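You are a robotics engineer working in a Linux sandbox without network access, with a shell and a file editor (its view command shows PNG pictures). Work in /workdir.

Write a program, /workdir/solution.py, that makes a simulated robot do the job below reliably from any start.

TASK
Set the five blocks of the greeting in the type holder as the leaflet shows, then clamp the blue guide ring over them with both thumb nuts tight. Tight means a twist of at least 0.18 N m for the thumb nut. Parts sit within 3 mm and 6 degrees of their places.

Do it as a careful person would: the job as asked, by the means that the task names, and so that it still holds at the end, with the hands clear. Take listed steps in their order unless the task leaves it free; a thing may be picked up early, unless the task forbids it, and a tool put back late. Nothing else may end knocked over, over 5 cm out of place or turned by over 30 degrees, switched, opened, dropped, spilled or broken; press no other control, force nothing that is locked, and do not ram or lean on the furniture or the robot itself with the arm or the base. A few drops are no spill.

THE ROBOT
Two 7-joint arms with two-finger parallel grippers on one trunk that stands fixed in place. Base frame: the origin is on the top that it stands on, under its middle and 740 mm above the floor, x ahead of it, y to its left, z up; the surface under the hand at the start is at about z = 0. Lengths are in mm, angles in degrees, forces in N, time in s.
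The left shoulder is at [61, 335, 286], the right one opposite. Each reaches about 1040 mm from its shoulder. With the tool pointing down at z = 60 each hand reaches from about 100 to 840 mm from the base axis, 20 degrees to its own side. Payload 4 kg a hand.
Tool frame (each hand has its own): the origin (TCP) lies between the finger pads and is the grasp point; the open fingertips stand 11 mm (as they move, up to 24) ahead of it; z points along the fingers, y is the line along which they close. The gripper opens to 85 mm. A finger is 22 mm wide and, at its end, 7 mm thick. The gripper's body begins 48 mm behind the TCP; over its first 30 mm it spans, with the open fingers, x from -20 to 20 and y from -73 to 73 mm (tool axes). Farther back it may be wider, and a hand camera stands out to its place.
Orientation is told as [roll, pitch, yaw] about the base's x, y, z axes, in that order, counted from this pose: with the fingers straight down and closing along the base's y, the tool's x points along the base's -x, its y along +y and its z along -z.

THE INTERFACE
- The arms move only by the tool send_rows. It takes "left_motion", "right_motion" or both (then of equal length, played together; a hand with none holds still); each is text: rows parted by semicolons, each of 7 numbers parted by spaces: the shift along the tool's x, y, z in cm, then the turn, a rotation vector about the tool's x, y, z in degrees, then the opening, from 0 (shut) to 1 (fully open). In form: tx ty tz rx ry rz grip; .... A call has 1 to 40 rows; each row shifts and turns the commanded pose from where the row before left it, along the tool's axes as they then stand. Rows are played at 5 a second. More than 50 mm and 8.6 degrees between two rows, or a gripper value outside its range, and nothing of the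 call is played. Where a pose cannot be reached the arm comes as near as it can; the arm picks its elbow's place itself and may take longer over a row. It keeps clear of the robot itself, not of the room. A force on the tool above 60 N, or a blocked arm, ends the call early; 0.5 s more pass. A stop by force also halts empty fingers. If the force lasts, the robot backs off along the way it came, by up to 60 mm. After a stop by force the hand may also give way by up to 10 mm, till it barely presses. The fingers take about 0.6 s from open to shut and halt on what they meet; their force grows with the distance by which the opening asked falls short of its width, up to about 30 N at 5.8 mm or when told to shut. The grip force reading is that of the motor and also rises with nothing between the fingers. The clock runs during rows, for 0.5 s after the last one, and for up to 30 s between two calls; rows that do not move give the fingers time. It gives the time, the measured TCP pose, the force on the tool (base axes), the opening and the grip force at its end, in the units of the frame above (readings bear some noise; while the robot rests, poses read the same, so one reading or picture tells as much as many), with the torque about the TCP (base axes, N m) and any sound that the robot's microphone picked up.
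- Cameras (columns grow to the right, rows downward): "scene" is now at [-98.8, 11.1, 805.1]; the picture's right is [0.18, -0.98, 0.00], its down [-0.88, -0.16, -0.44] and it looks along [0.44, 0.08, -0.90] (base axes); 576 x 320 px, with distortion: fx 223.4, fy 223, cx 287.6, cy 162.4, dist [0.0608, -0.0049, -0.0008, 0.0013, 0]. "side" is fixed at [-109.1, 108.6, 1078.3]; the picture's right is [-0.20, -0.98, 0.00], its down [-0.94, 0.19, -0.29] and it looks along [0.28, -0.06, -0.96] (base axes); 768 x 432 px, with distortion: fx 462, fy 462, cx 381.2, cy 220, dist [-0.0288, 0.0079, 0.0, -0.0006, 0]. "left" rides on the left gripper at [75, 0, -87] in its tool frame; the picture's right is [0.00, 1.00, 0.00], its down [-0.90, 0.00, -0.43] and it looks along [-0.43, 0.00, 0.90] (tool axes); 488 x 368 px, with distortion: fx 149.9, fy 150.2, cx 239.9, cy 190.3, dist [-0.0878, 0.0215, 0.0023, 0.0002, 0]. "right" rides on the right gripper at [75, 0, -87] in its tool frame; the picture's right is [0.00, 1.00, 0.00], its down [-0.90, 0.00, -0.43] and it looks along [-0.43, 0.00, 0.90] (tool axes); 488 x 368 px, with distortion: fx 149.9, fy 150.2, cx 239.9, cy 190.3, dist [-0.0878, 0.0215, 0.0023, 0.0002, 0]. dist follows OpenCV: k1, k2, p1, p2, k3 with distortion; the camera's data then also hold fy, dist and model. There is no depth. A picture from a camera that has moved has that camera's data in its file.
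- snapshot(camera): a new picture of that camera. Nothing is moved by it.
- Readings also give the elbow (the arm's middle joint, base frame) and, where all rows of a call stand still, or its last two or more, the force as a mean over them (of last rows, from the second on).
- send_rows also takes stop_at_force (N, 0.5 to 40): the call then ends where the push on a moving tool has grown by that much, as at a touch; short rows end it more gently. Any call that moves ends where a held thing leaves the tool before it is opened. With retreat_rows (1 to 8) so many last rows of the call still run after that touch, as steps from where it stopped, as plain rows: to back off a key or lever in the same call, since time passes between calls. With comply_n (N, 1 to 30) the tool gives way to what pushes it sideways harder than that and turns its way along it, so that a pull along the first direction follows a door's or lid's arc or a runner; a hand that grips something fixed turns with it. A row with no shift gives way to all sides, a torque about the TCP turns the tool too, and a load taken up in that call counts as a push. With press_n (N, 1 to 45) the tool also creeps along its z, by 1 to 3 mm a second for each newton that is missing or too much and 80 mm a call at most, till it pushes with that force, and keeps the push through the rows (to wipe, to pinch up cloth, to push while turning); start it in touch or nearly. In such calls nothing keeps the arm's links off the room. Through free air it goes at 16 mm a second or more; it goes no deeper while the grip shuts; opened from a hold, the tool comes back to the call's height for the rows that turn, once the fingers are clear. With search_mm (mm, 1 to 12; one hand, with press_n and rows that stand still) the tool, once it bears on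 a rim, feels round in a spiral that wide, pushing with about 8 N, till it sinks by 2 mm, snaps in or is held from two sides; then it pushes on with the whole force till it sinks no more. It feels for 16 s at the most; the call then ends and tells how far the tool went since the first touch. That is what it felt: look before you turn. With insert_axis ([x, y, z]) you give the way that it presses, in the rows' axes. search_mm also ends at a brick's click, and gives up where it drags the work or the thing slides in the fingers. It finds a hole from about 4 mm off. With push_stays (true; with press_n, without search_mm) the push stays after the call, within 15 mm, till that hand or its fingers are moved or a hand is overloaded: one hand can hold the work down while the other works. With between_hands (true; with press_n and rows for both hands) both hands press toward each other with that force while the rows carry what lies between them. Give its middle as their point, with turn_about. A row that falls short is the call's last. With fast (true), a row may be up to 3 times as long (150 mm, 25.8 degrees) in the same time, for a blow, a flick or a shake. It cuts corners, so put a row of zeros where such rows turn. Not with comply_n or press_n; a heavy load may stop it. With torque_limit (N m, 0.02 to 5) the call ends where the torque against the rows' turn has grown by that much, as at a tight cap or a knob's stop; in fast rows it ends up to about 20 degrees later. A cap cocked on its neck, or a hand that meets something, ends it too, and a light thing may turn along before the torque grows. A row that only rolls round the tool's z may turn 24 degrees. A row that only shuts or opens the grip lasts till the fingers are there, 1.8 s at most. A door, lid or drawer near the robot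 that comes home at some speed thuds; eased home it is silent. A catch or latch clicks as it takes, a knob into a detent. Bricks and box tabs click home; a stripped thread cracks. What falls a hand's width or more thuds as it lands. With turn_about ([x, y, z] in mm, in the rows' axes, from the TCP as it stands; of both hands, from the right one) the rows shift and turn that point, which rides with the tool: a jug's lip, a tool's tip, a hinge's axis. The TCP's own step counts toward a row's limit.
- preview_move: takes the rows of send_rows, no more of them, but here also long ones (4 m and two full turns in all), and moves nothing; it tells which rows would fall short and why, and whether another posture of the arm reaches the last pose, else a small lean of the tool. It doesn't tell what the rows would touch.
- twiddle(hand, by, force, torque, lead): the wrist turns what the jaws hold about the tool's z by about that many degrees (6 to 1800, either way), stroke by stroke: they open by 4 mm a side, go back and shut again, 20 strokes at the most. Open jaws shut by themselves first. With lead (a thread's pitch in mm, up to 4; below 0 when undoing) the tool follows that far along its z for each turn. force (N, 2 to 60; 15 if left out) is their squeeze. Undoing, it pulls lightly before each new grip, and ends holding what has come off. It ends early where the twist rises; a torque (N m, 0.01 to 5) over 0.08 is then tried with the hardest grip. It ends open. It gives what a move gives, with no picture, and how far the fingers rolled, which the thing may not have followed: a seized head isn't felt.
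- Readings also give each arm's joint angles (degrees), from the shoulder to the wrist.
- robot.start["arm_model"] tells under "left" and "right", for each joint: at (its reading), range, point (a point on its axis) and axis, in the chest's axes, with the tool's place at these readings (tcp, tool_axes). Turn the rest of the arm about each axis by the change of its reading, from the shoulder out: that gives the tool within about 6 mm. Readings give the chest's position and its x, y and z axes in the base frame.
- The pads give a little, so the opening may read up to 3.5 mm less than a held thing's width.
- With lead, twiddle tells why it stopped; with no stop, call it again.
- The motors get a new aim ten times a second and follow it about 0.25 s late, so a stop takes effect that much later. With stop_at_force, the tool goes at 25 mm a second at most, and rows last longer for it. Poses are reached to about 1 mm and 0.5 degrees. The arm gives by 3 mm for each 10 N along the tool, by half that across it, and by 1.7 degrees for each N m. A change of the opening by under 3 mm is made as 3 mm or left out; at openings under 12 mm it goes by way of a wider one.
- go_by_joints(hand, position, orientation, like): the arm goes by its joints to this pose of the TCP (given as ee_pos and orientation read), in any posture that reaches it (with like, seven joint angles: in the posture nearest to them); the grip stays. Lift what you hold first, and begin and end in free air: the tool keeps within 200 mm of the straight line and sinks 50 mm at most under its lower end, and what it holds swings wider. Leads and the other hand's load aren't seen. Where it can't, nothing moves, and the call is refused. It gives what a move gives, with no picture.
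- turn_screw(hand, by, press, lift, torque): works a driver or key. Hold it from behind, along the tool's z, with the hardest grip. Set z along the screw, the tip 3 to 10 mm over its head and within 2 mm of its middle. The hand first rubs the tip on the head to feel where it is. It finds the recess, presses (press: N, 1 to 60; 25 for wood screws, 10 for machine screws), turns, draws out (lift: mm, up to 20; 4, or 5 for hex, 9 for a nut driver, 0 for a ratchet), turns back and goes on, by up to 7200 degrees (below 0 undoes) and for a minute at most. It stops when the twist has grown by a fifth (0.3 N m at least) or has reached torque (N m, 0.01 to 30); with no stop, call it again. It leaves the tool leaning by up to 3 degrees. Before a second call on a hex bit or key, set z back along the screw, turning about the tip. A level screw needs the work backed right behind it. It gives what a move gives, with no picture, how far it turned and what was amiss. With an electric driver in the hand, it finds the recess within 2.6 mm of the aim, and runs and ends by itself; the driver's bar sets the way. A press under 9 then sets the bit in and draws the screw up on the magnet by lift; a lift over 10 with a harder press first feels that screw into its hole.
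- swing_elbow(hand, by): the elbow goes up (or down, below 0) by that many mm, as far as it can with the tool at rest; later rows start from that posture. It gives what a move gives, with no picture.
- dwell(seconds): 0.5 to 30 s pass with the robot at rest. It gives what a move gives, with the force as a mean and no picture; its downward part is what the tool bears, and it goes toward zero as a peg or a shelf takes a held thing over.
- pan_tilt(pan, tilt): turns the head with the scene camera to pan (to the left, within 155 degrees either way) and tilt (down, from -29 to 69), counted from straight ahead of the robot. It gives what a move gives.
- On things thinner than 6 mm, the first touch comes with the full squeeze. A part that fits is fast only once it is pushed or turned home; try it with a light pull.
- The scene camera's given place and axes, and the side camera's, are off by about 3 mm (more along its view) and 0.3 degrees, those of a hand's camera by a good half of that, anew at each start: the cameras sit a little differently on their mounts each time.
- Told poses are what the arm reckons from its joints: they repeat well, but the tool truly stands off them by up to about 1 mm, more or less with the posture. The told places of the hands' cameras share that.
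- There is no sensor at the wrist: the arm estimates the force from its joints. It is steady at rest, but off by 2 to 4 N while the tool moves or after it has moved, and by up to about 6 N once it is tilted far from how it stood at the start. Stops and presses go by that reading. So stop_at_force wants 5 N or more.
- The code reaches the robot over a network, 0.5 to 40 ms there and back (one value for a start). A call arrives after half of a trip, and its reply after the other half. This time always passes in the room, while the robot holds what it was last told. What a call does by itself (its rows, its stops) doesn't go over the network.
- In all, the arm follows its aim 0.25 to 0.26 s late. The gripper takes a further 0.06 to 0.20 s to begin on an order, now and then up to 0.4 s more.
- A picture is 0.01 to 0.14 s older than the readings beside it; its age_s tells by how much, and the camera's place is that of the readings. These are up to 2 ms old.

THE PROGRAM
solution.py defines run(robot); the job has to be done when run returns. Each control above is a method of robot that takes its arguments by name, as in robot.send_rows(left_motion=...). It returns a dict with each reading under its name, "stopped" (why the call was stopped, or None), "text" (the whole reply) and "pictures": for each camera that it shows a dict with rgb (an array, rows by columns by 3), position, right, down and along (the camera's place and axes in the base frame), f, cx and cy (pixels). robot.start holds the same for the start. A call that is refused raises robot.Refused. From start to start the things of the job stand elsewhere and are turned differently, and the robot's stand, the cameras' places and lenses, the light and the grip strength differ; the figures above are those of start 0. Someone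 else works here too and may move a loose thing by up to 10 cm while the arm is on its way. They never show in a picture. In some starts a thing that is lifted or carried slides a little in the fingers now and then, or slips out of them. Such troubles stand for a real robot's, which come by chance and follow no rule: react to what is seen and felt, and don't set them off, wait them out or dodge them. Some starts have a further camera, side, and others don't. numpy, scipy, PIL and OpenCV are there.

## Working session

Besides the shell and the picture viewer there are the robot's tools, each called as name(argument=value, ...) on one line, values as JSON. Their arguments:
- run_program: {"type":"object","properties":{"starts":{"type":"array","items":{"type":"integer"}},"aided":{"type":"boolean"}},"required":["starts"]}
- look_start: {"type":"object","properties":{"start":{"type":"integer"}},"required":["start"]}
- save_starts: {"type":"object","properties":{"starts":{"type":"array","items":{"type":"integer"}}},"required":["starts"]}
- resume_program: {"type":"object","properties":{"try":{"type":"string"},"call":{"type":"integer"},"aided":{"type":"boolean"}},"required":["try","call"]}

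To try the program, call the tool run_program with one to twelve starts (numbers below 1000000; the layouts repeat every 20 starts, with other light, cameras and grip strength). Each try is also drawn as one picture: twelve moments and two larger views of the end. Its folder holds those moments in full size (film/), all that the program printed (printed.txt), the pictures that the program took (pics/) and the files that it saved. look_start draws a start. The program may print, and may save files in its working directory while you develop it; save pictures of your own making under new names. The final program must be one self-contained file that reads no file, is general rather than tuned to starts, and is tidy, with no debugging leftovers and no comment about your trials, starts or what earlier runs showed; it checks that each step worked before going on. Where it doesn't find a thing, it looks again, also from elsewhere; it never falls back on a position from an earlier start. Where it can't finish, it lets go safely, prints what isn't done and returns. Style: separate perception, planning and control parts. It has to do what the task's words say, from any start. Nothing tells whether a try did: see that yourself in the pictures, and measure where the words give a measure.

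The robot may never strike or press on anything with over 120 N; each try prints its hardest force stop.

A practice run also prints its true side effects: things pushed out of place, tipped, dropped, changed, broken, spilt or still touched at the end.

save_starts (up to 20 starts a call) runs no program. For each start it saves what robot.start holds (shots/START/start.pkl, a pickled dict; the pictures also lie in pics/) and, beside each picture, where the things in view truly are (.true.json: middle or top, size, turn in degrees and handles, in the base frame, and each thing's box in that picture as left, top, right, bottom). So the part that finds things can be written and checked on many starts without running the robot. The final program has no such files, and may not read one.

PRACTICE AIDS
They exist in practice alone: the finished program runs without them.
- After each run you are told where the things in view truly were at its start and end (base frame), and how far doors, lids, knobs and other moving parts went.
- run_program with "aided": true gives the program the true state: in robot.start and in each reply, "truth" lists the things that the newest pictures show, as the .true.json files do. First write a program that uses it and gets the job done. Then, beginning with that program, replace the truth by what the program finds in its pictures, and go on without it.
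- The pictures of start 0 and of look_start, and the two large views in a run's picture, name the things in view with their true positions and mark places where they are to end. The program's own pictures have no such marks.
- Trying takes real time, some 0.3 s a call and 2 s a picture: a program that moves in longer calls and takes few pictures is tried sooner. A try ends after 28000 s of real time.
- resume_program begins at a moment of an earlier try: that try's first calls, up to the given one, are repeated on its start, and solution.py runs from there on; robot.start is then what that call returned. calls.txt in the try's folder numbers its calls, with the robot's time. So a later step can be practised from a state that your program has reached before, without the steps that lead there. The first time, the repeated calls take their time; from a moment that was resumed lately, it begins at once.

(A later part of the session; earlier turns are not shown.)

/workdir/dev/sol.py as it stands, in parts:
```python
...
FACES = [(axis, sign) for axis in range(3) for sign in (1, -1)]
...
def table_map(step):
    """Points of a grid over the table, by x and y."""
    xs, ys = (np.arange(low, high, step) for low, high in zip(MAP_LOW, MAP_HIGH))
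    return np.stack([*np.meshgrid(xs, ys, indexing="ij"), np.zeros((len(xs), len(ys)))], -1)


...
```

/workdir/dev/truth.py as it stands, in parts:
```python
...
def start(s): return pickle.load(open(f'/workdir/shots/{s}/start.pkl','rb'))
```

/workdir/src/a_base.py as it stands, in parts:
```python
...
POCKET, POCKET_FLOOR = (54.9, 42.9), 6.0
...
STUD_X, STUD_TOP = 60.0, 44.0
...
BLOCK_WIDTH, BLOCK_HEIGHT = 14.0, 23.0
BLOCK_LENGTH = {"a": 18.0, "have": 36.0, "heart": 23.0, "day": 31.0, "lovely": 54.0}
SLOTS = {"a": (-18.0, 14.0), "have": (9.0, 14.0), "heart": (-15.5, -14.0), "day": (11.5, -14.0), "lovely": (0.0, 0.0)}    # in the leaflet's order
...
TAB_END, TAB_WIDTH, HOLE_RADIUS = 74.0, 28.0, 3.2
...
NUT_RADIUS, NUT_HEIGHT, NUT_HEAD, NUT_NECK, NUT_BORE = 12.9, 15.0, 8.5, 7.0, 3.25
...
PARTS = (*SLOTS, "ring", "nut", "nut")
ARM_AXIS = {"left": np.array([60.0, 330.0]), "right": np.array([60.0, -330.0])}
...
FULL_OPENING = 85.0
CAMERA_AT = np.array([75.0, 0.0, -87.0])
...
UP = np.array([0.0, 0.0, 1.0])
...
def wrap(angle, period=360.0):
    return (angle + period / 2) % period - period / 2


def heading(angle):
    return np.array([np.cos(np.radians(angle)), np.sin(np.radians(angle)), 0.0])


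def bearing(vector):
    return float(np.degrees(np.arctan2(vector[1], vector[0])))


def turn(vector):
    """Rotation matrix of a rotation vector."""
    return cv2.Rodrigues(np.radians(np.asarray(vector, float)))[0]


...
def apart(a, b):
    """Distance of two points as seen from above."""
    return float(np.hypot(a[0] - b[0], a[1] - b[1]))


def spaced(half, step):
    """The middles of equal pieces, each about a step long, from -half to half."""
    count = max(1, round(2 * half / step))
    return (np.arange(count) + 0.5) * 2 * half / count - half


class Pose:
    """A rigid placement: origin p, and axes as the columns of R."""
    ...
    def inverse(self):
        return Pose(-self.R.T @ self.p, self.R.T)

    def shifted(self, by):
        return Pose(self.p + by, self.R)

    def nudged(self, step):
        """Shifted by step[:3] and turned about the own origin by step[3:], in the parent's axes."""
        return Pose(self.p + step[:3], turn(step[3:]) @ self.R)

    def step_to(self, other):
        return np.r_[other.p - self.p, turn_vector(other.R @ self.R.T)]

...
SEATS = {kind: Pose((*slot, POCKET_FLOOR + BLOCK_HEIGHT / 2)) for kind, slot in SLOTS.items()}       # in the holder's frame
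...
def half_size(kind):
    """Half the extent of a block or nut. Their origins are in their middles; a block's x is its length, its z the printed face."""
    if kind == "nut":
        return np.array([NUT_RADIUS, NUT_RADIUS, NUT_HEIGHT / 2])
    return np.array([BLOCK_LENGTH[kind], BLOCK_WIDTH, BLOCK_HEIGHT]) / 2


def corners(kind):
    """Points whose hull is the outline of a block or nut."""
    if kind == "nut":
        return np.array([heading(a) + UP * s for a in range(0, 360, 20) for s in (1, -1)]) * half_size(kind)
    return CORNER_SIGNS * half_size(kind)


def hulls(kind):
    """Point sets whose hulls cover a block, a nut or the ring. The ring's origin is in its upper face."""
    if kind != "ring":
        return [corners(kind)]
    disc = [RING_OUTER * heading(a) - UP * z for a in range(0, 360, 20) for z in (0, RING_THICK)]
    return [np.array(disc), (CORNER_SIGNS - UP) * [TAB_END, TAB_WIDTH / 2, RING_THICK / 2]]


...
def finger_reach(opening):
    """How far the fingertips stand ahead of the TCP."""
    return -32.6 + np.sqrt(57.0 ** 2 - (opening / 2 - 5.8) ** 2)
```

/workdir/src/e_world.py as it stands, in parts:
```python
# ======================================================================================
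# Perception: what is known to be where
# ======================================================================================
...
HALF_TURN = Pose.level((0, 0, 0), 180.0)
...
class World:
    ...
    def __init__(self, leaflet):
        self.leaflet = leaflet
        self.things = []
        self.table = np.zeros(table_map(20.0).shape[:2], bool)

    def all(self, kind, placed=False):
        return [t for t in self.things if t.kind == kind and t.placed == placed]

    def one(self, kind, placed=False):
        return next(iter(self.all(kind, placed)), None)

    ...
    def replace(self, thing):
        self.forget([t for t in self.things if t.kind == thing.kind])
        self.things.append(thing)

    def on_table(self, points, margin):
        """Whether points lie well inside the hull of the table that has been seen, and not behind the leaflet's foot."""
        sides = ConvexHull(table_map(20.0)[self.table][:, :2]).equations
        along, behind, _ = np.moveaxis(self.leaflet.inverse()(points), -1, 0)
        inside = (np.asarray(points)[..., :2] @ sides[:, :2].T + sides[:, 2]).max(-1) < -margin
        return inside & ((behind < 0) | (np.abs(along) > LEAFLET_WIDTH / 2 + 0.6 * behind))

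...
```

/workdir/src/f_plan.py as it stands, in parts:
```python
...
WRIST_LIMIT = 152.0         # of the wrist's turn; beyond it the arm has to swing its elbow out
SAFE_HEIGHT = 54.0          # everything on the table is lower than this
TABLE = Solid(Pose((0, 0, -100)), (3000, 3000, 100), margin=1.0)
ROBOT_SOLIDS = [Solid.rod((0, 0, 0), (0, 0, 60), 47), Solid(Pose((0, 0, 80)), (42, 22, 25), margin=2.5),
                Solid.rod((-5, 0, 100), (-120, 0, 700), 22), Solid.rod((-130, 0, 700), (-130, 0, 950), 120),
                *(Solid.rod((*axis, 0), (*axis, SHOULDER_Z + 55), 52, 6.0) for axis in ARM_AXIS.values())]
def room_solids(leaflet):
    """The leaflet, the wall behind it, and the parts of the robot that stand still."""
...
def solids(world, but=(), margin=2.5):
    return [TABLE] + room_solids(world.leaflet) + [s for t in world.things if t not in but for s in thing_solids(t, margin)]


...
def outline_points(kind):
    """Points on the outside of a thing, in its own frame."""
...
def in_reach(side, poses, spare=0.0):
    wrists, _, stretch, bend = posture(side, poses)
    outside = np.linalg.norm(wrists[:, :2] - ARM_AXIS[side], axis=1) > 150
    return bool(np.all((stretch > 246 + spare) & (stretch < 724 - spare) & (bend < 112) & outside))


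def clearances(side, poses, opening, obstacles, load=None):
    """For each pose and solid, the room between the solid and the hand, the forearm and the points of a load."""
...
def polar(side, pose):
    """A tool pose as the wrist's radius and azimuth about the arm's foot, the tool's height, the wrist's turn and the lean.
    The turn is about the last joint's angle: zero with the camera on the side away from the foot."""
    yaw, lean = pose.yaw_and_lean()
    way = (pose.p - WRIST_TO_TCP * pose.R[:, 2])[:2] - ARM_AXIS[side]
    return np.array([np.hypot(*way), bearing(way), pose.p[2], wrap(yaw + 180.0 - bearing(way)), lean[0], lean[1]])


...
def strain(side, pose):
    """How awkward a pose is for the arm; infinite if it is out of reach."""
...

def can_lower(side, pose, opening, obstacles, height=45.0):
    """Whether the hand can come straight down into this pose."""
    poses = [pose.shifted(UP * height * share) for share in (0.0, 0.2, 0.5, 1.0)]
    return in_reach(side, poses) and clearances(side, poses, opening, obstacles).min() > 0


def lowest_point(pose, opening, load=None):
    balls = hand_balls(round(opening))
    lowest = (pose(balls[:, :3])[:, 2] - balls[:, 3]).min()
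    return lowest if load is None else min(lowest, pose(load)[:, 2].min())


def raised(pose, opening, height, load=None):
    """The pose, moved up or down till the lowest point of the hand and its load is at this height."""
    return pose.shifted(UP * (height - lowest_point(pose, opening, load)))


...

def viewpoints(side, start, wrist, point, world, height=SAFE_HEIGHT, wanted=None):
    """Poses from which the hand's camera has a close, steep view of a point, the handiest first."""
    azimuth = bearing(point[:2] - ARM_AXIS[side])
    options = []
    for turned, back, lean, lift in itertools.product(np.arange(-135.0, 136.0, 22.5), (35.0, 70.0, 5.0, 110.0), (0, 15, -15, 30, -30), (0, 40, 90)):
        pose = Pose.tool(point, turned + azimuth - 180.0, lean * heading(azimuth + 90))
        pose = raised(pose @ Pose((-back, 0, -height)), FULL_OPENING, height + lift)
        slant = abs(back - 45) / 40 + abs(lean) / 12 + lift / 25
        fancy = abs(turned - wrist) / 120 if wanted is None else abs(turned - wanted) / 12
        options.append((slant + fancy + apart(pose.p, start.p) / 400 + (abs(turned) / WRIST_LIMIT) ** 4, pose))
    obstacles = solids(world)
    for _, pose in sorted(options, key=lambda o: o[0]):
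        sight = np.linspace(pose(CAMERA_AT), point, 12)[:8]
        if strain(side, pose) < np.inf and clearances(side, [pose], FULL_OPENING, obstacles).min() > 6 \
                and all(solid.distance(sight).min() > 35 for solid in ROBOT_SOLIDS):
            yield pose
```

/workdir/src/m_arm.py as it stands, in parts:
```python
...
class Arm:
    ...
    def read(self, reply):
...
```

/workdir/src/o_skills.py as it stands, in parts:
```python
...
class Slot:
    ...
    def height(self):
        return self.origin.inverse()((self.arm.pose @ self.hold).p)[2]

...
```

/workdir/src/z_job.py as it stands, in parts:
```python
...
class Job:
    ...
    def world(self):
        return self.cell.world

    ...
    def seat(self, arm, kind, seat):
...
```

```bash
cd /workdir && python3 - <<'E'
p='src/f_plan.py'; s=open(p).read()
old=s[s.index("def can_lower("):s.index("def lowest_point(")]
new='''def way_out(tool):
    """The steepest way up on which the fingers keep their distance from a thing between them, for 1 mm of height."""
    way = UP - tool.R[2, 1] * tool.R[:, 1]
    return way / way[2]


def can_lower(side, pose, opening, obstacles, height=45.0):
    """Whether the hand can come straight down into this pose."""
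    poses = [pose.shifted(way_out(pose) * height * share) for share in (0.0, 0.2, 0.5, 1.0)]
    return all(in_reach(side, part) and clearances(side, part, opening, obstacles).min() > 0 for part in (poses[:1], poses[1:]))


'''
s=s.replace(old,new)
old=s[s.index("def raised("):s.index("# ======================================================================================\n# Planning: ways from")]
new='''def raised(pose, opening, height, load=None, way=UP):
    """The pose, moved up or down till the lowest point of the hand and its load is at this height."""
    return pose.shifted(way * (height - lowest_point(pose, opening, load)))


'''
s=s.replace(old,new)
old=s[s.index("def viewpoints("):]
new='''def viewpoints(side, start, wrist, point, world, wanted=None, aside=30.0):
    """Poses from which the hand's camera has a close view of a point, the handiest first. `wanted` is the
    wrist's turn, and `aside` how far the camera is to stand off the plumb line through the point."""
    azimuth = bearing(point[:2] - ARM_AXIS[side])
    options = []
    for turned, off, lean, lift in itertools.product(np.arange(-135.0, 136.0, 22.5), (85.0, 65.0, 40.0, 5.0, -35.0), (0, 15, -15, 30, -30), (0, 40, 90)):
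        pose = Pose.tool(point * [1, 1, 0], turned + azimuth - 180.0, lean * heading(azimuth + 90))
        pose = raised(pose @ Pose((off - CAMERA_AT[0], 0, -SAFE_HEIGHT)), FULL_OPENING, SAFE_HEIGHT + lift)
        slant = abs(off - aside) / 40 + abs(lean) / 12 + lift / 25
        fancy = abs(turned - wrist) / 120 if wanted is None else abs(turned - wanted) / 12
        options.append((slant + fancy + apart(pose.p, start.p) / 400 + (abs(turned) / WRIST_LIMIT) ** 4, pose))
    obstacles = solids(world)
    for _, pose in sorted(options, key=lambda o: o[0]):
        sight = np.linspace(pose(CAMERA_AT), point, 12)[:8]
        if strain(side, pose) < np.inf and clearances(side, [pose], FULL_OPENING, obstacles).min() > 6 \\
                and all(solid.distance(sight).min() > 35 for solid in ROBOT_SOLIDS):
            yield pose


'''
s=s.replace(old,new)
open(p,'w').write(s)
E
cat > src/g_grasp.py <<'E'
# ======================================================================================
# Planning: grasps
# ======================================================================================

LEANS = (0.0, 12.0, -12.0, 24.0, -24.0, 36.0, -36.0)
STEEPEST_LEAN = 62.0
TOP_GRIP = 4.7              # the fingers are thin over this length, and thicker behind it
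FINGER_HALF = 11.0


@dataclass
class Grasp:
    tool: Pose              # in the frame of the thing
    width: float
    opening: float          # on the way to the thing
    release: float          # on the way from it
    effort: float
    up: tuple = (0.0, 0.0, 1.0)     # the thing's axis that points up when it is set down

    @property
    def turns_left(self):
        """Quarter turns that the thing is from upright when it has been set down."""
        return round(1 - self.up[2])


def grasps_at(tips, yaw, width, lean=0.0, effort=0.0, gaps=(7.0, 3.5)):
    """Grasps that lean about the closing line, with the lower corners of the fingertips at the height of a point."""
    lift = FINGER_HALF * abs(np.sin(np.radians(lean)))
    tool = Pose.tool(tips + UP * lift, yaw) @ Pose(R=turn((0, lean, 0))) @ Pose(-UP * finger_reach(width))
    return [Grasp(tool, width, width + 2 * gap, width + 5.0, effort + abs(lean) / 30 + (gaps[0] - gap) / 8) for gap in gaps]


def ring_grasps(angles, leans):
    """By the wall, so that the ring stays round; and as deep as what it lies on allows."""
    return [grasp for angle, flip, lean, depth in itertools.product(angles, (90, -90), leans, (6.5, 4.9))
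            for grasp in grasps_at(39.1 * heading(angle) - UP * depth, angle + flip, 11.2, lean, abs(wrap(angle - 90, 180)) / 60 + 0.6 * (6.5 - depth), (5.5,))]


def seating_grasps(kind, world):
    """The grasps in which a thing can be put into its seat. Beside a row of blocks only the fingers' thin ends have room."""
    if kind == "ring":
        return ring_grasps((90, 270), LEANS[:5])
    if kind == "nut":
        return [grasp for yaw in range(0, 360, 15) for grasp in grasps_at(UP * (4 - NUT_HEIGHT / 2), yaw, 2 * NUT_RADIUS)]
    if kind == "lovely":
        return [grasp for yaw in (90, 270) for grasp in grasps_at(UP * (BLOCK_HEIGHT / 2 - TOP_GRIP), yaw, BLOCK_LENGTH[kind])]
    narrow = any(world.one(name, placed=True) for name, (_, y) in SLOTS.items() if y != SLOTS[kind][1])
    depths = (TOP_GRIP,) if narrow else (11.0, TOP_GRIP)
    return [grasp for yaw in (0, 180) for depth in depths
            for grasp in grasps_at(UP * (BLOCK_HEIGHT / 2 - depth), yaw, BLOCK_WIDTH, effort=(depths[0] - depth) / 10)]


def carrying_grasps(kind):
    """The grasps in which an upright thing can be set down elsewhere on the table."""
    if kind == "ring":
        return ring_grasps((90, 270, 65, 115, 245, 295, 40, 140, 220, 320), LEANS)
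    if kind == "holder":
        return [grasp for y in (33.7, -33.7) for yaw in (0, 180) for lean in LEANS[:5]
                for grasp in grasps_at(np.array([0, y, POCKET_FLOOR + 1.5]), yaw, 24.4, lean, gaps=(7.5,))]
    tips = UP * (3.0 - half_size(kind)[2])
    if kind == "nut":
        return [grasp for yaw in range(0, 360, 30) for lean in LEANS for grasp in grasps_at(tips, yaw, 2 * NUT_RADIUS, lean)]
    return [grasp for yaw, width in ((0, BLOCK_WIDTH), (90, BLOCK_LENGTH[kind])) for flip in (0, 180) for lean in LEANS
            for up in (4, 15) for grasp in grasps_at(tips + UP * up, yaw + flip, width, lean, yaw / 300 + up / 20)]


def grip_planes(kind, pose):
    """For each line along which a stray block or nut can be gripped: axes with y along it, the width, and points
    between the places that the pads may touch, each for about 10 mm^2."""
    if kind == "nut":
        level = bearing(np.cross(pose.R[2], UP))
        head = np.outer(spaced(NUT_HEAD / 2, 1.0) + (NUT_HEIGHT - NUT_HEAD) / 2, UP)
        return [(turn(UP * (level + 90 + angle)), 2 * NUT_RADIUS, head) for angle in range(0, 360, 30 if abs(pose.R[2, 2]) > 0.95 else 180)]
    planes = []
    for axis, sign in FACES:
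        closing, across = sign * np.eye(3)[axis], np.eye(3)[axis - 1]
        face = itertools.product(*([0.0] if i == axis else spaced(half, 3.1) for i, half in enumerate(half_size(kind))))
        planes.append((np.c_[np.cross(closing, across), closing, across], 2 * half_size(kind)[axis], np.array(list(face))))
    return planes


def stray_grasps(kind, pose):
    """Grasps from all sides. One that leans to one side and sets the thing down leaning to the other gives it a quarter turn."""
    if kind == "ring":
        return carrying_grasps(kind)
    grasps, random = [], np.random.default_rng(0)
    for (axes, width, contact), angle in itertools.product(grip_planes(kind, pose), range(0, 360, 15)):
        R = axes @ turn((0, angle, 0))
        for up in (*axes.T[::2], *-axes.T[::2]):
            lean_now, lean_then = np.degrees(np.arccos(np.clip([-pose.R[2] @ R[:, 2], -up @ R[:, 2]], -1, 1)))
            half_height = (corners(kind) @ up).max()
            if max(lean_now, lean_then) > STEEPEST_LEAN or half_height > 20:
                continue
            tips = random.uniform((-1, 0, -1), (1, 0, 1), (400, 3)) * (np.abs(contact @ R).max(0) + [8, 0, 8]) @ R.T
            x, _, z = np.moveaxis((contact - tips[:, None]) @ R, -1, 0)
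            area = 10 * np.clip(np.minimum(FINGER_HALF - np.abs(x), -z) / 3, 0, 1).sum(1)
            ends = tips[:, None] + np.outer((FINGER_HALF, -FINGER_HALF), R[:, 0])
            good = (area > 30) & (z.min(1) > -40) & (pose(ends)[..., 2].min(1) > 1.5) & ((ends @ up).min(1) > -half_height - 0.5)
            effort = 4 * (1 - up[2]) + (lean_now + lean_then) / 90 + half_height / 15
            grasps += [Grasp(Pose(tips[i], R) @ Pose(-UP * finger_reach(width)), width, width + 2 * gap, width + 8.0,
                             effort + 60 / area[i] + (6 - gap) / 5, tuple(up)) for i in np.flatnonzero(good)[:16] for gap in (6.0, 3.0)]
    return grasps


def takes(side, pose, grasps, obstacles, shunned=()):
    """(cost, grasp) of the grasps in which a hand can take a thing that lies so, the easiest first.
    Tool poses that have been tried in vain are shunned."""
    for cost, grasp in sorted(((strain(side, pose @ grasp.tool) + grasp.effort, grasp) for grasp in grasps), key=lambda o: o[0]):
        tool = pose @ grasp.tool
        if cost < np.inf and all(np.linalg.norm(tool.step_to(tried) / [1, 1, 1, 3, 3, 3]) > 4 for tried in shunned) \
                and can_lower(side, tool, grasp.opening, obstacles) and clearances(side, [tool], grasp.width, obstacles).min() > 0:
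            yield cost, grasp


# ======================================================================================
# Planning: the moves that bring a thing to its seat
# ======================================================================================

WEDGE = 12.0                # the tilt with which the last block is worked in between the others


@dataclass
class Move:
    side: str
    thing: Thing
    grasp: Grasp
    target: Pose            # of the thing: its seat, or a free spot on the way there
    final: bool = False


def other(side):
    return "left" if side == "right" else "right"


def seats(kind, world):
    """Poses in the holder's frame in which a thing is where it belongs."""
    if kind != "nut":
        return [SEATS[kind]] + ([SEATS[kind] @ HALF_TURN] if kind == "ring" else [])
    taken = [world.holder.pose.inverse()(nut.pose.p)[0] for nut in world.all("nut", placed=True)]
    studs = [x for x in (STUD_X, -STUD_X) if all(x * other < 0 for other in taken)]
    return [SEATS["ring"] @ Pose.level((x, 0, NUT_HEIGHT / 2), yaw) for x in studs for yaw in range(0, 360, 45)]


def wedged(seat, sign, share=1.0):
    """The last block's pose, tilted so that its foot leads with the edge on the side of that sign."""
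    edge = Pose((0, sign * BLOCK_WIDTH / 2, -BLOCK_HEIGHT / 2))
    return seat @ edge @ Pose(R=turn((-sign * share * WEDGE, 0, 0))) @ edge.inverse()


def wedge_sides(side, seat, grasp, obstacles):
    """The sides to which the hand can tilt the last block, the easier first."""
    tools = {sign: wedged(seat.shifted(UP * BLOCK_HEIGHT), sign) @ grasp.tool for sign in (1, -1)}
    return sorted((sign for sign, tool in tools.items() if strain(side, tool) < np.inf and can_lower(side, tool, grasp.width, obstacles, 20.0)),
                  key=lambda sign: strain(side, tools[sign]))


def seat_strain(side, kind, tool):
    """A nut is begun with the wrist in the middle of its range."""
    return strain(side, tool) + (np.inf if kind == "nut" and abs(polar(side, tool)[3]) > 50 else 0.0)


def can_seat(side, kind, seat, grasp, obstacles):
    tool = seat @ grasp.tool
    if seat_strain(side, kind, tool) == np.inf or not can_lower(side, tool, grasp.release, obstacles):
        return False
    if kind == "nut":
        sweep = [tool @ Pose.level((0, 0, 0), angle) for angle in range(0, 360, 30)]
        return clearances(side, sweep, 40.0, [solid for solid in obstacles if solid not in ROBOT_SOLIDS]).min() > 0
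    return kind != "lovely" or bool(wedge_sides(side, seat, grasp, obstacles))


def round_holder(world, but=()):
    """The obstacles to a hand that works in the holder."""
    return solids(world, [t for t in world.things if t.placed or t.kind == "holder" or t in but])


def direct_move(side, thing, pose, world, holder=None):
    """The move that brings a thing from this pose straight into its seat, or None."""
    obstacles, round_it = solids(world, [thing]), round_holder(world, [thing])
    targets = [(holder or world.holder.pose) @ seat for seat in seats(thing.kind, world)]
    options = []
    for cost, grasp in itertools.islice(takes(side, pose, seating_grasps(thing.kind, world), obstacles, world.shunned), 8):
        options += [(cost + seat_strain(side, thing.kind, target @ grasp.tool), grasp, target) for target in targets]
    for cost, grasp, target in sorted(options, key=lambda o: o[0]):
        if cost < np.inf and can_seat(side, thing.kind, target, grasp, round_it):
            return Move(side, thing, grasp, target, True)
    return None


def is_free(world, kind, pose, obstacles, room):
    points = pose(outline_points(kind))
    return world.on_table(points, 40.0).all() and all(solid.distance(points).min() > room for solid in obstacles if solid is not TABLE)


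def free_spots(kind, near, side, world, obstacles):
    """Places on the table that suit an arm and have room all round, the nearest to a point first."""
    size = TAB_END if kind == "ring" else half_size(kind).max()
    spots = table_map(20.0)[ndimage.binary_erosion(world.table)]
    radius = np.linalg.norm(spots[:, :2] - ARM_AXIS[side], axis=1)
    room = np.min([solid.distance(spots + 10 * UP) for solid in obstacles if solid is not TABLE], 0) - size
    cost = np.linalg.norm(spots - near, axis=1) + 3 * np.maximum(np.abs(radius - 470) - 160, 0) + 3 * np.maximum(40 - room, 0)
    good = (radius > 260) & (radius < 700) & (room > 15) & world.on_table(spots, 50.0 + size)
    return spots[good][np.argsort(cost[good])]


def lying_poses(kind, up, spot):
    """Poses of a thing that lies on a spot of the table with this axis up, turned every way."""
    lie = Pose(-UP * (np.vstack(hulls(kind)) @ up).min(), Rotation.align_vectors([UP], [up])[0].as_matrix())
    return [Pose.level(spot, yaw) @ lie for yaw in range(0, 360, 30)]


def can_set_down(side, target, grasp, obstacles):
    """The fingertips may meet the table just before the thing does."""
    tool = target.shifted(2 * UP) @ grasp.tool
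    return strain(side, tool) < np.inf and can_lower(side, tool, grasp.release, obstacles)


def drop_off(side, kind, grasp, near, world, but=()):
    """Poses on the table in which a held thing can be set down."""
    obstacles = solids(world, but)
    for spot in free_spots(kind, near, side, world, obstacles)[:90:3]:
        targets = sorted(lying_poses(kind, grasp.up, spot), key=lambda target: strain(side, target @ grasp.tool))
        yield from itertools.islice((target for target in targets if can_set_down(side, target, grasp, obstacles)), 4)


def relay_move(side, main, thing, world):
    """A move to a free spot from which the main arm can bring the thing straight into its seat, or None."""
    obstacles = solids(world, [thing])
    options = list(itertools.islice(takes(side, thing.pose, carrying_grasps(thing.kind), obstacles, world.shunned), 4))
    spots = [spot for spot in free_spots(thing.kind, (thing.pose.p + world.holder.pose.p) / 2, main, world, obstacles)
             if 200 < apart(spot, ARM_AXIS[side]) < 760]
    for spot in spots[:60:2] if options else ():
        pairs = [(cost + strain(side, target @ grasp.tool) + abs(wrap(target.yaw - thing.pose.yaw)) / 400, grasp, target)
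                 for cost, grasp in options for target in lying_poses(thing.kind, UP, spot)]
        for _, grasp, target in sorted(pairs, key=lambda o: o[0])[:12]:
            if can_set_down(side, target, grasp, obstacles) and direct_move(main, thing, target, world):
                return Move(side, thing, grasp, target)
    return None


def next_move(main, thing, world):
    return (direct_move(main, thing, thing.pose, world) or relay_move(main, main, thing, world)
            or relay_move(other(main), main, thing, world))


def stray_move(side, thing, world, margin):
    """A move that puts a stray on a free spot: upright, or so that the next move can turn it toward that. Or None."""
    kind, obstacles = thing.kind, solids(world, [thing])
    for _, grasp in itertools.islice(takes(side, thing.pose, stray_grasps(kind, thing.pose), solids(world, [thing], margin), world.shunned), 60):
        for target in itertools.islice(drop_off(side, kind, grasp, thing.pose.p, world, [thing]), 16):
            onward = [g for g in stray_grasps(kind, target) if g.turns_left < grasp.turns_left] if grasp.turns_left else []
            if not grasp.turns_left or any(takes(side, target, sorted(onward, key=lambda g: g.effort)[:40], obstacles)):
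                return Move(side, thing, grasp, target)
    return None


def clearing_move(main, thing, world):
    """The move of a stray by the main arm or the other, with room to spare or else with little."""
    moves = (stray_move(side, thing, world, margin) for margin in (2.5, 0.5) for side in (main, other(main)))
    return next(filter(None, moves), None)


def is_workable(side, holder, world):
    """Whether an arm can put all that is still to come into a holder that stands so."""
    obstacles = [TABLE] + room_solids(world.leaflet)
    studs = [holder((x, 0, 55.0)) for x in (STUD_X, -STUD_X)]
    if not in_reach(side, [Pose.tool(stud, 0.0) for stud in studs], 12.0):
        return False
    for kind in dict.fromkeys(world.to_do):
        grasps = seating_grasps(kind, world)
        for _, alike in itertools.groupby(seats(kind, world), key=lambda seat: seat.p[0]):
            if not any(can_seat(side, kind, holder @ seat, grasp, obstacles) for seat in alike for grasp in grasps):
                return False
    return True


def holder_slide(side, main, world):
    """The shortest straight slide of the holder to where the main arm can work in it, or None."""
    holder, obstacles = world.holder, round_holder(world)
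    options = list(takes(side, holder.pose, carrying_grasps("holder"), obstacles))
    for distance, turned, direction in itertools.product((15, 30, 45, 65, 90, 120, 160), (0, 20, -20), range(0, 360, 20)) if options else ():
        way = [holder.pose.nudged(share * np.r_[distance * heading(direction), 0, 0, turned]) for share in np.linspace(0.2, 1, 5)]
        short = way[-1].shifted(-8 * heading(direction))
        if all(is_free(world, "holder", pose, obstacles, 3.0) for pose in way) and is_workable(main, way[-1], world) and is_workable(main, short, world):
            for _, grasp in options:
                if all(strain(side, pose @ grasp.tool) < np.inf and can_lower(side, pose @ grasp.tool, grasp.opening, obstacles) for pose in way):
                    return Move(side, holder, grasp, way[-1])
    return None


def burden(side, holder, world):
    """A rough count of the extra moves that the job takes with this arm as the main one."""
    total = 0.0 if is_workable(side, holder, world) else 3.5
    for thing in world.things:
        if thing.kind in PARTS and not thing.placed and not direct_move(side, thing, thing.pose, world, holder):
            reached = any(takes(side, thing.pose, carrying_grasps(thing.kind), solids(world, [thing])))
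            total += (1.0 if reached else 3.0) * (3.0 if thing.kind == "ring" else 1.0)
    return total + abs(apart(holder.p, ARM_AXIS[side]) - 450) / 200


E
python3 - <<'E'
p='/workdir/src/e_world.py'; s=open(p).read()
s=s.replace("""        self.things = []
        self.table""","""        self.things = []
        self.shunned = []       # tool poses in which taking a thing has not worked
        self.table""")
open(p,'w').write(s)
E
```

```text
(no output)
```

```bash
cd /workdir && grep -h "in hand ring" runs/01[2-6]*/printed.txt | head -40; grep -h "grip ring" runs/01[2-6]*/printed.txt; grep -hE "peck|wiggle" runs/01[2-6]*/printed.txt | awk '{print $2,$3,$4}' | sort | uniq -c | sort -rn; grep -h -B3 -A8 "too hard" runs/01*/printed.txt | cut -c1-200
```

```text
   [204] in hand ring [-0.16 -0.04 -0.12  0.25 -0.14  0.69] 1.0
   [209] in hand ring [ 0.05  0.08  0.05  0.02  0.05 -0.09] 1.0
   [200] in hand ring [-1.09  0.21  0.15  0.37 -0.25 -2.3 ] 1.0
   [205] in hand ring [-0.05 -0.26  0.85  0.01  0.53  0.1 ] 0.945
   [456] in hand ring [ 0.45  0.77  0.65  0.39  0.3  -2.06] 0.924
   [461] in hand ring [-0.01  0.18  1.17 -0.49  0.24  0.21] 0.946
   [185] in hand ring [-0.22  0.25  0.24  0.57  0.23  1.76] 1.0
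   [190] in hand ring [-0.04 -0.1   0.34  0.36 -0.63 -0.23] 1.0
   [259] in hand ring [ 1.17  0.33 -0.08 -0.3   0.49 -1.97] 0.968
   [264] in hand ring [-0.12  0.11  0.19  0.05 -0.89  0.2 ] 0.978
   [223] in hand ring [ 6.68  0.85 -1.28  0.01  0.87  0.04] 0.708
   [228] in hand ring [3.43 0.01 4.36 7.39 2.1  2.77] 0.781
   [303] in hand ring [ -0.76   0.43  -0.   -12.96 -10.78   2.02] 0.648
   [308] in hand ring [-0.11  0.24  0.28  0.17 -1.04  0.01] 0.659
   [365] in hand ring [ 0.53  0.84  0.12 -0.62 -0.47 -0.87] 1.0
   [370] in hand ring [ 0.06 -0.22 -0.25  0.12  0.3   0.06] 0.957
   [316] in hand ring [ 0.3   0.33  0.37  0.09 -0.24  2.43] 0.967
   [321] in hand ring [ 0.09 -0.21  0.4  -0.14  0.76 -0.06] 0.946
   [373] in hand ring [-5.81  0.78 -3.94  3.58 -0.36 -5.03] 0.62
   [382] in hand ring [-6.81  1.18 -1.98  4.32 -2.24  1.28] 0.564
   [407] in hand ring [-3.73  1.15 -2.42  0.73  0.08  0.33] 0.518
   [415] in hand ring [-4.33  1.43 -2.57  1.6  -0.4   0.71] 0.506
   [448] in hand ring [ 0.83  0.46 -0.36  0.53 -0.49 -0.55] 0.644
   [453] in hand ring [-4.78  0.65  2.19  2.8  -3.72  5.69] 0.607
   [257] in hand ring [-0.6  -0.3   0.08 -0.62  0.35  0.56] 1.0
   [262] in hand ring [ 0.05 -0.01  0.   -0.11 -0.97  0.49] 1.0
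   [203] grip ring 11.2 [-1.2  0.6 -0.3  0.  -0.  -0.1]
   [199] grip ring 11.2 [ 0.3  0.6  1.1 -0.1  0.  -0.2]
   [455] grip ring 11.0 [ 0.6  0.8  0.2 -0.1 -0.1  0.1]
   [184] grip ring 11.1 [ 0.1  0.5 -0.1  0.2 -0.1 -0.1]
   [258] grip ring 11.3 [-1.2  0.6  1.1 -0.3  0.  -0. ]
   [222] grip ring 9.4 [ 0.5  0.3  1.2 -0.  -0.2 -0.3]
   [252] grip ring 8.6 [ 1.1  0.5  0.5 -0.  -0.1 -0.1]
   [277] grip ring 8.6 [ 1.8  0.7  1.8 -0.1 -0.4  0.3]
   [302] grip ring 10.4 [ 0.7  0.3  0.1 -0.   0.1  0.3]
   [364] grip ring 11.2 [-0.3  0.3 -0.5 -0.1 -0.1  0.1]
   [315] grip ring 11.3 [-1.5  0.  -0.4 -0.1  0.2 -0.1]
   [372] grip ring 9.3 [ 0.4 -0.   0.8 -0.   0.2 -0.1]
   [406] grip ring 9.6 [-0.7  0.7  0.   0.1 -0.2 -0.3]
   [447] grip ring 10.4 [-0.3  0.4  0.2 -0.   0.2  0.2]
   [256] grip ring 11.3 [ 1.2  0.9  0.6 -0.3  0.3  0.2]
     22 peck (0, 0)
      6 peck (0.6, 0)
      4 wiggle (0.6, 0)
      4 wiggle (-0.6, 0)
      3 wiggle (0.9, 0.9)
      3 wiggle (0.9, -0.9)
      3 wiggle (0, 0.6)
      3 wiggle (0, -0.6)
      3 wiggle (-0.9, 0.9)
      3 wiggle (-0.9, -0.9)
      3 peck (0, 0.6)
      3 peck (-0.6, 0)
      1 peck (0.9, 0.9)
      1 peck (0, -0.6)
   [496] peck (0, 0) [ 1.1  0.9  7.3  0.5 -0.1  0.1]
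   [497] twiddle [391.5 243.2  63.5] 38.9 720.0
   [498] twiddle [391.4 242.7  61.3] 38.9 792.7
   [499] STOP it turns too hard, or the strokes slip, at about 0.27 N m
   [499] twiddle [391.4 241.9  59.7] 38.9 832.2
Not done: nut, nut (a nut does not come tight)
```

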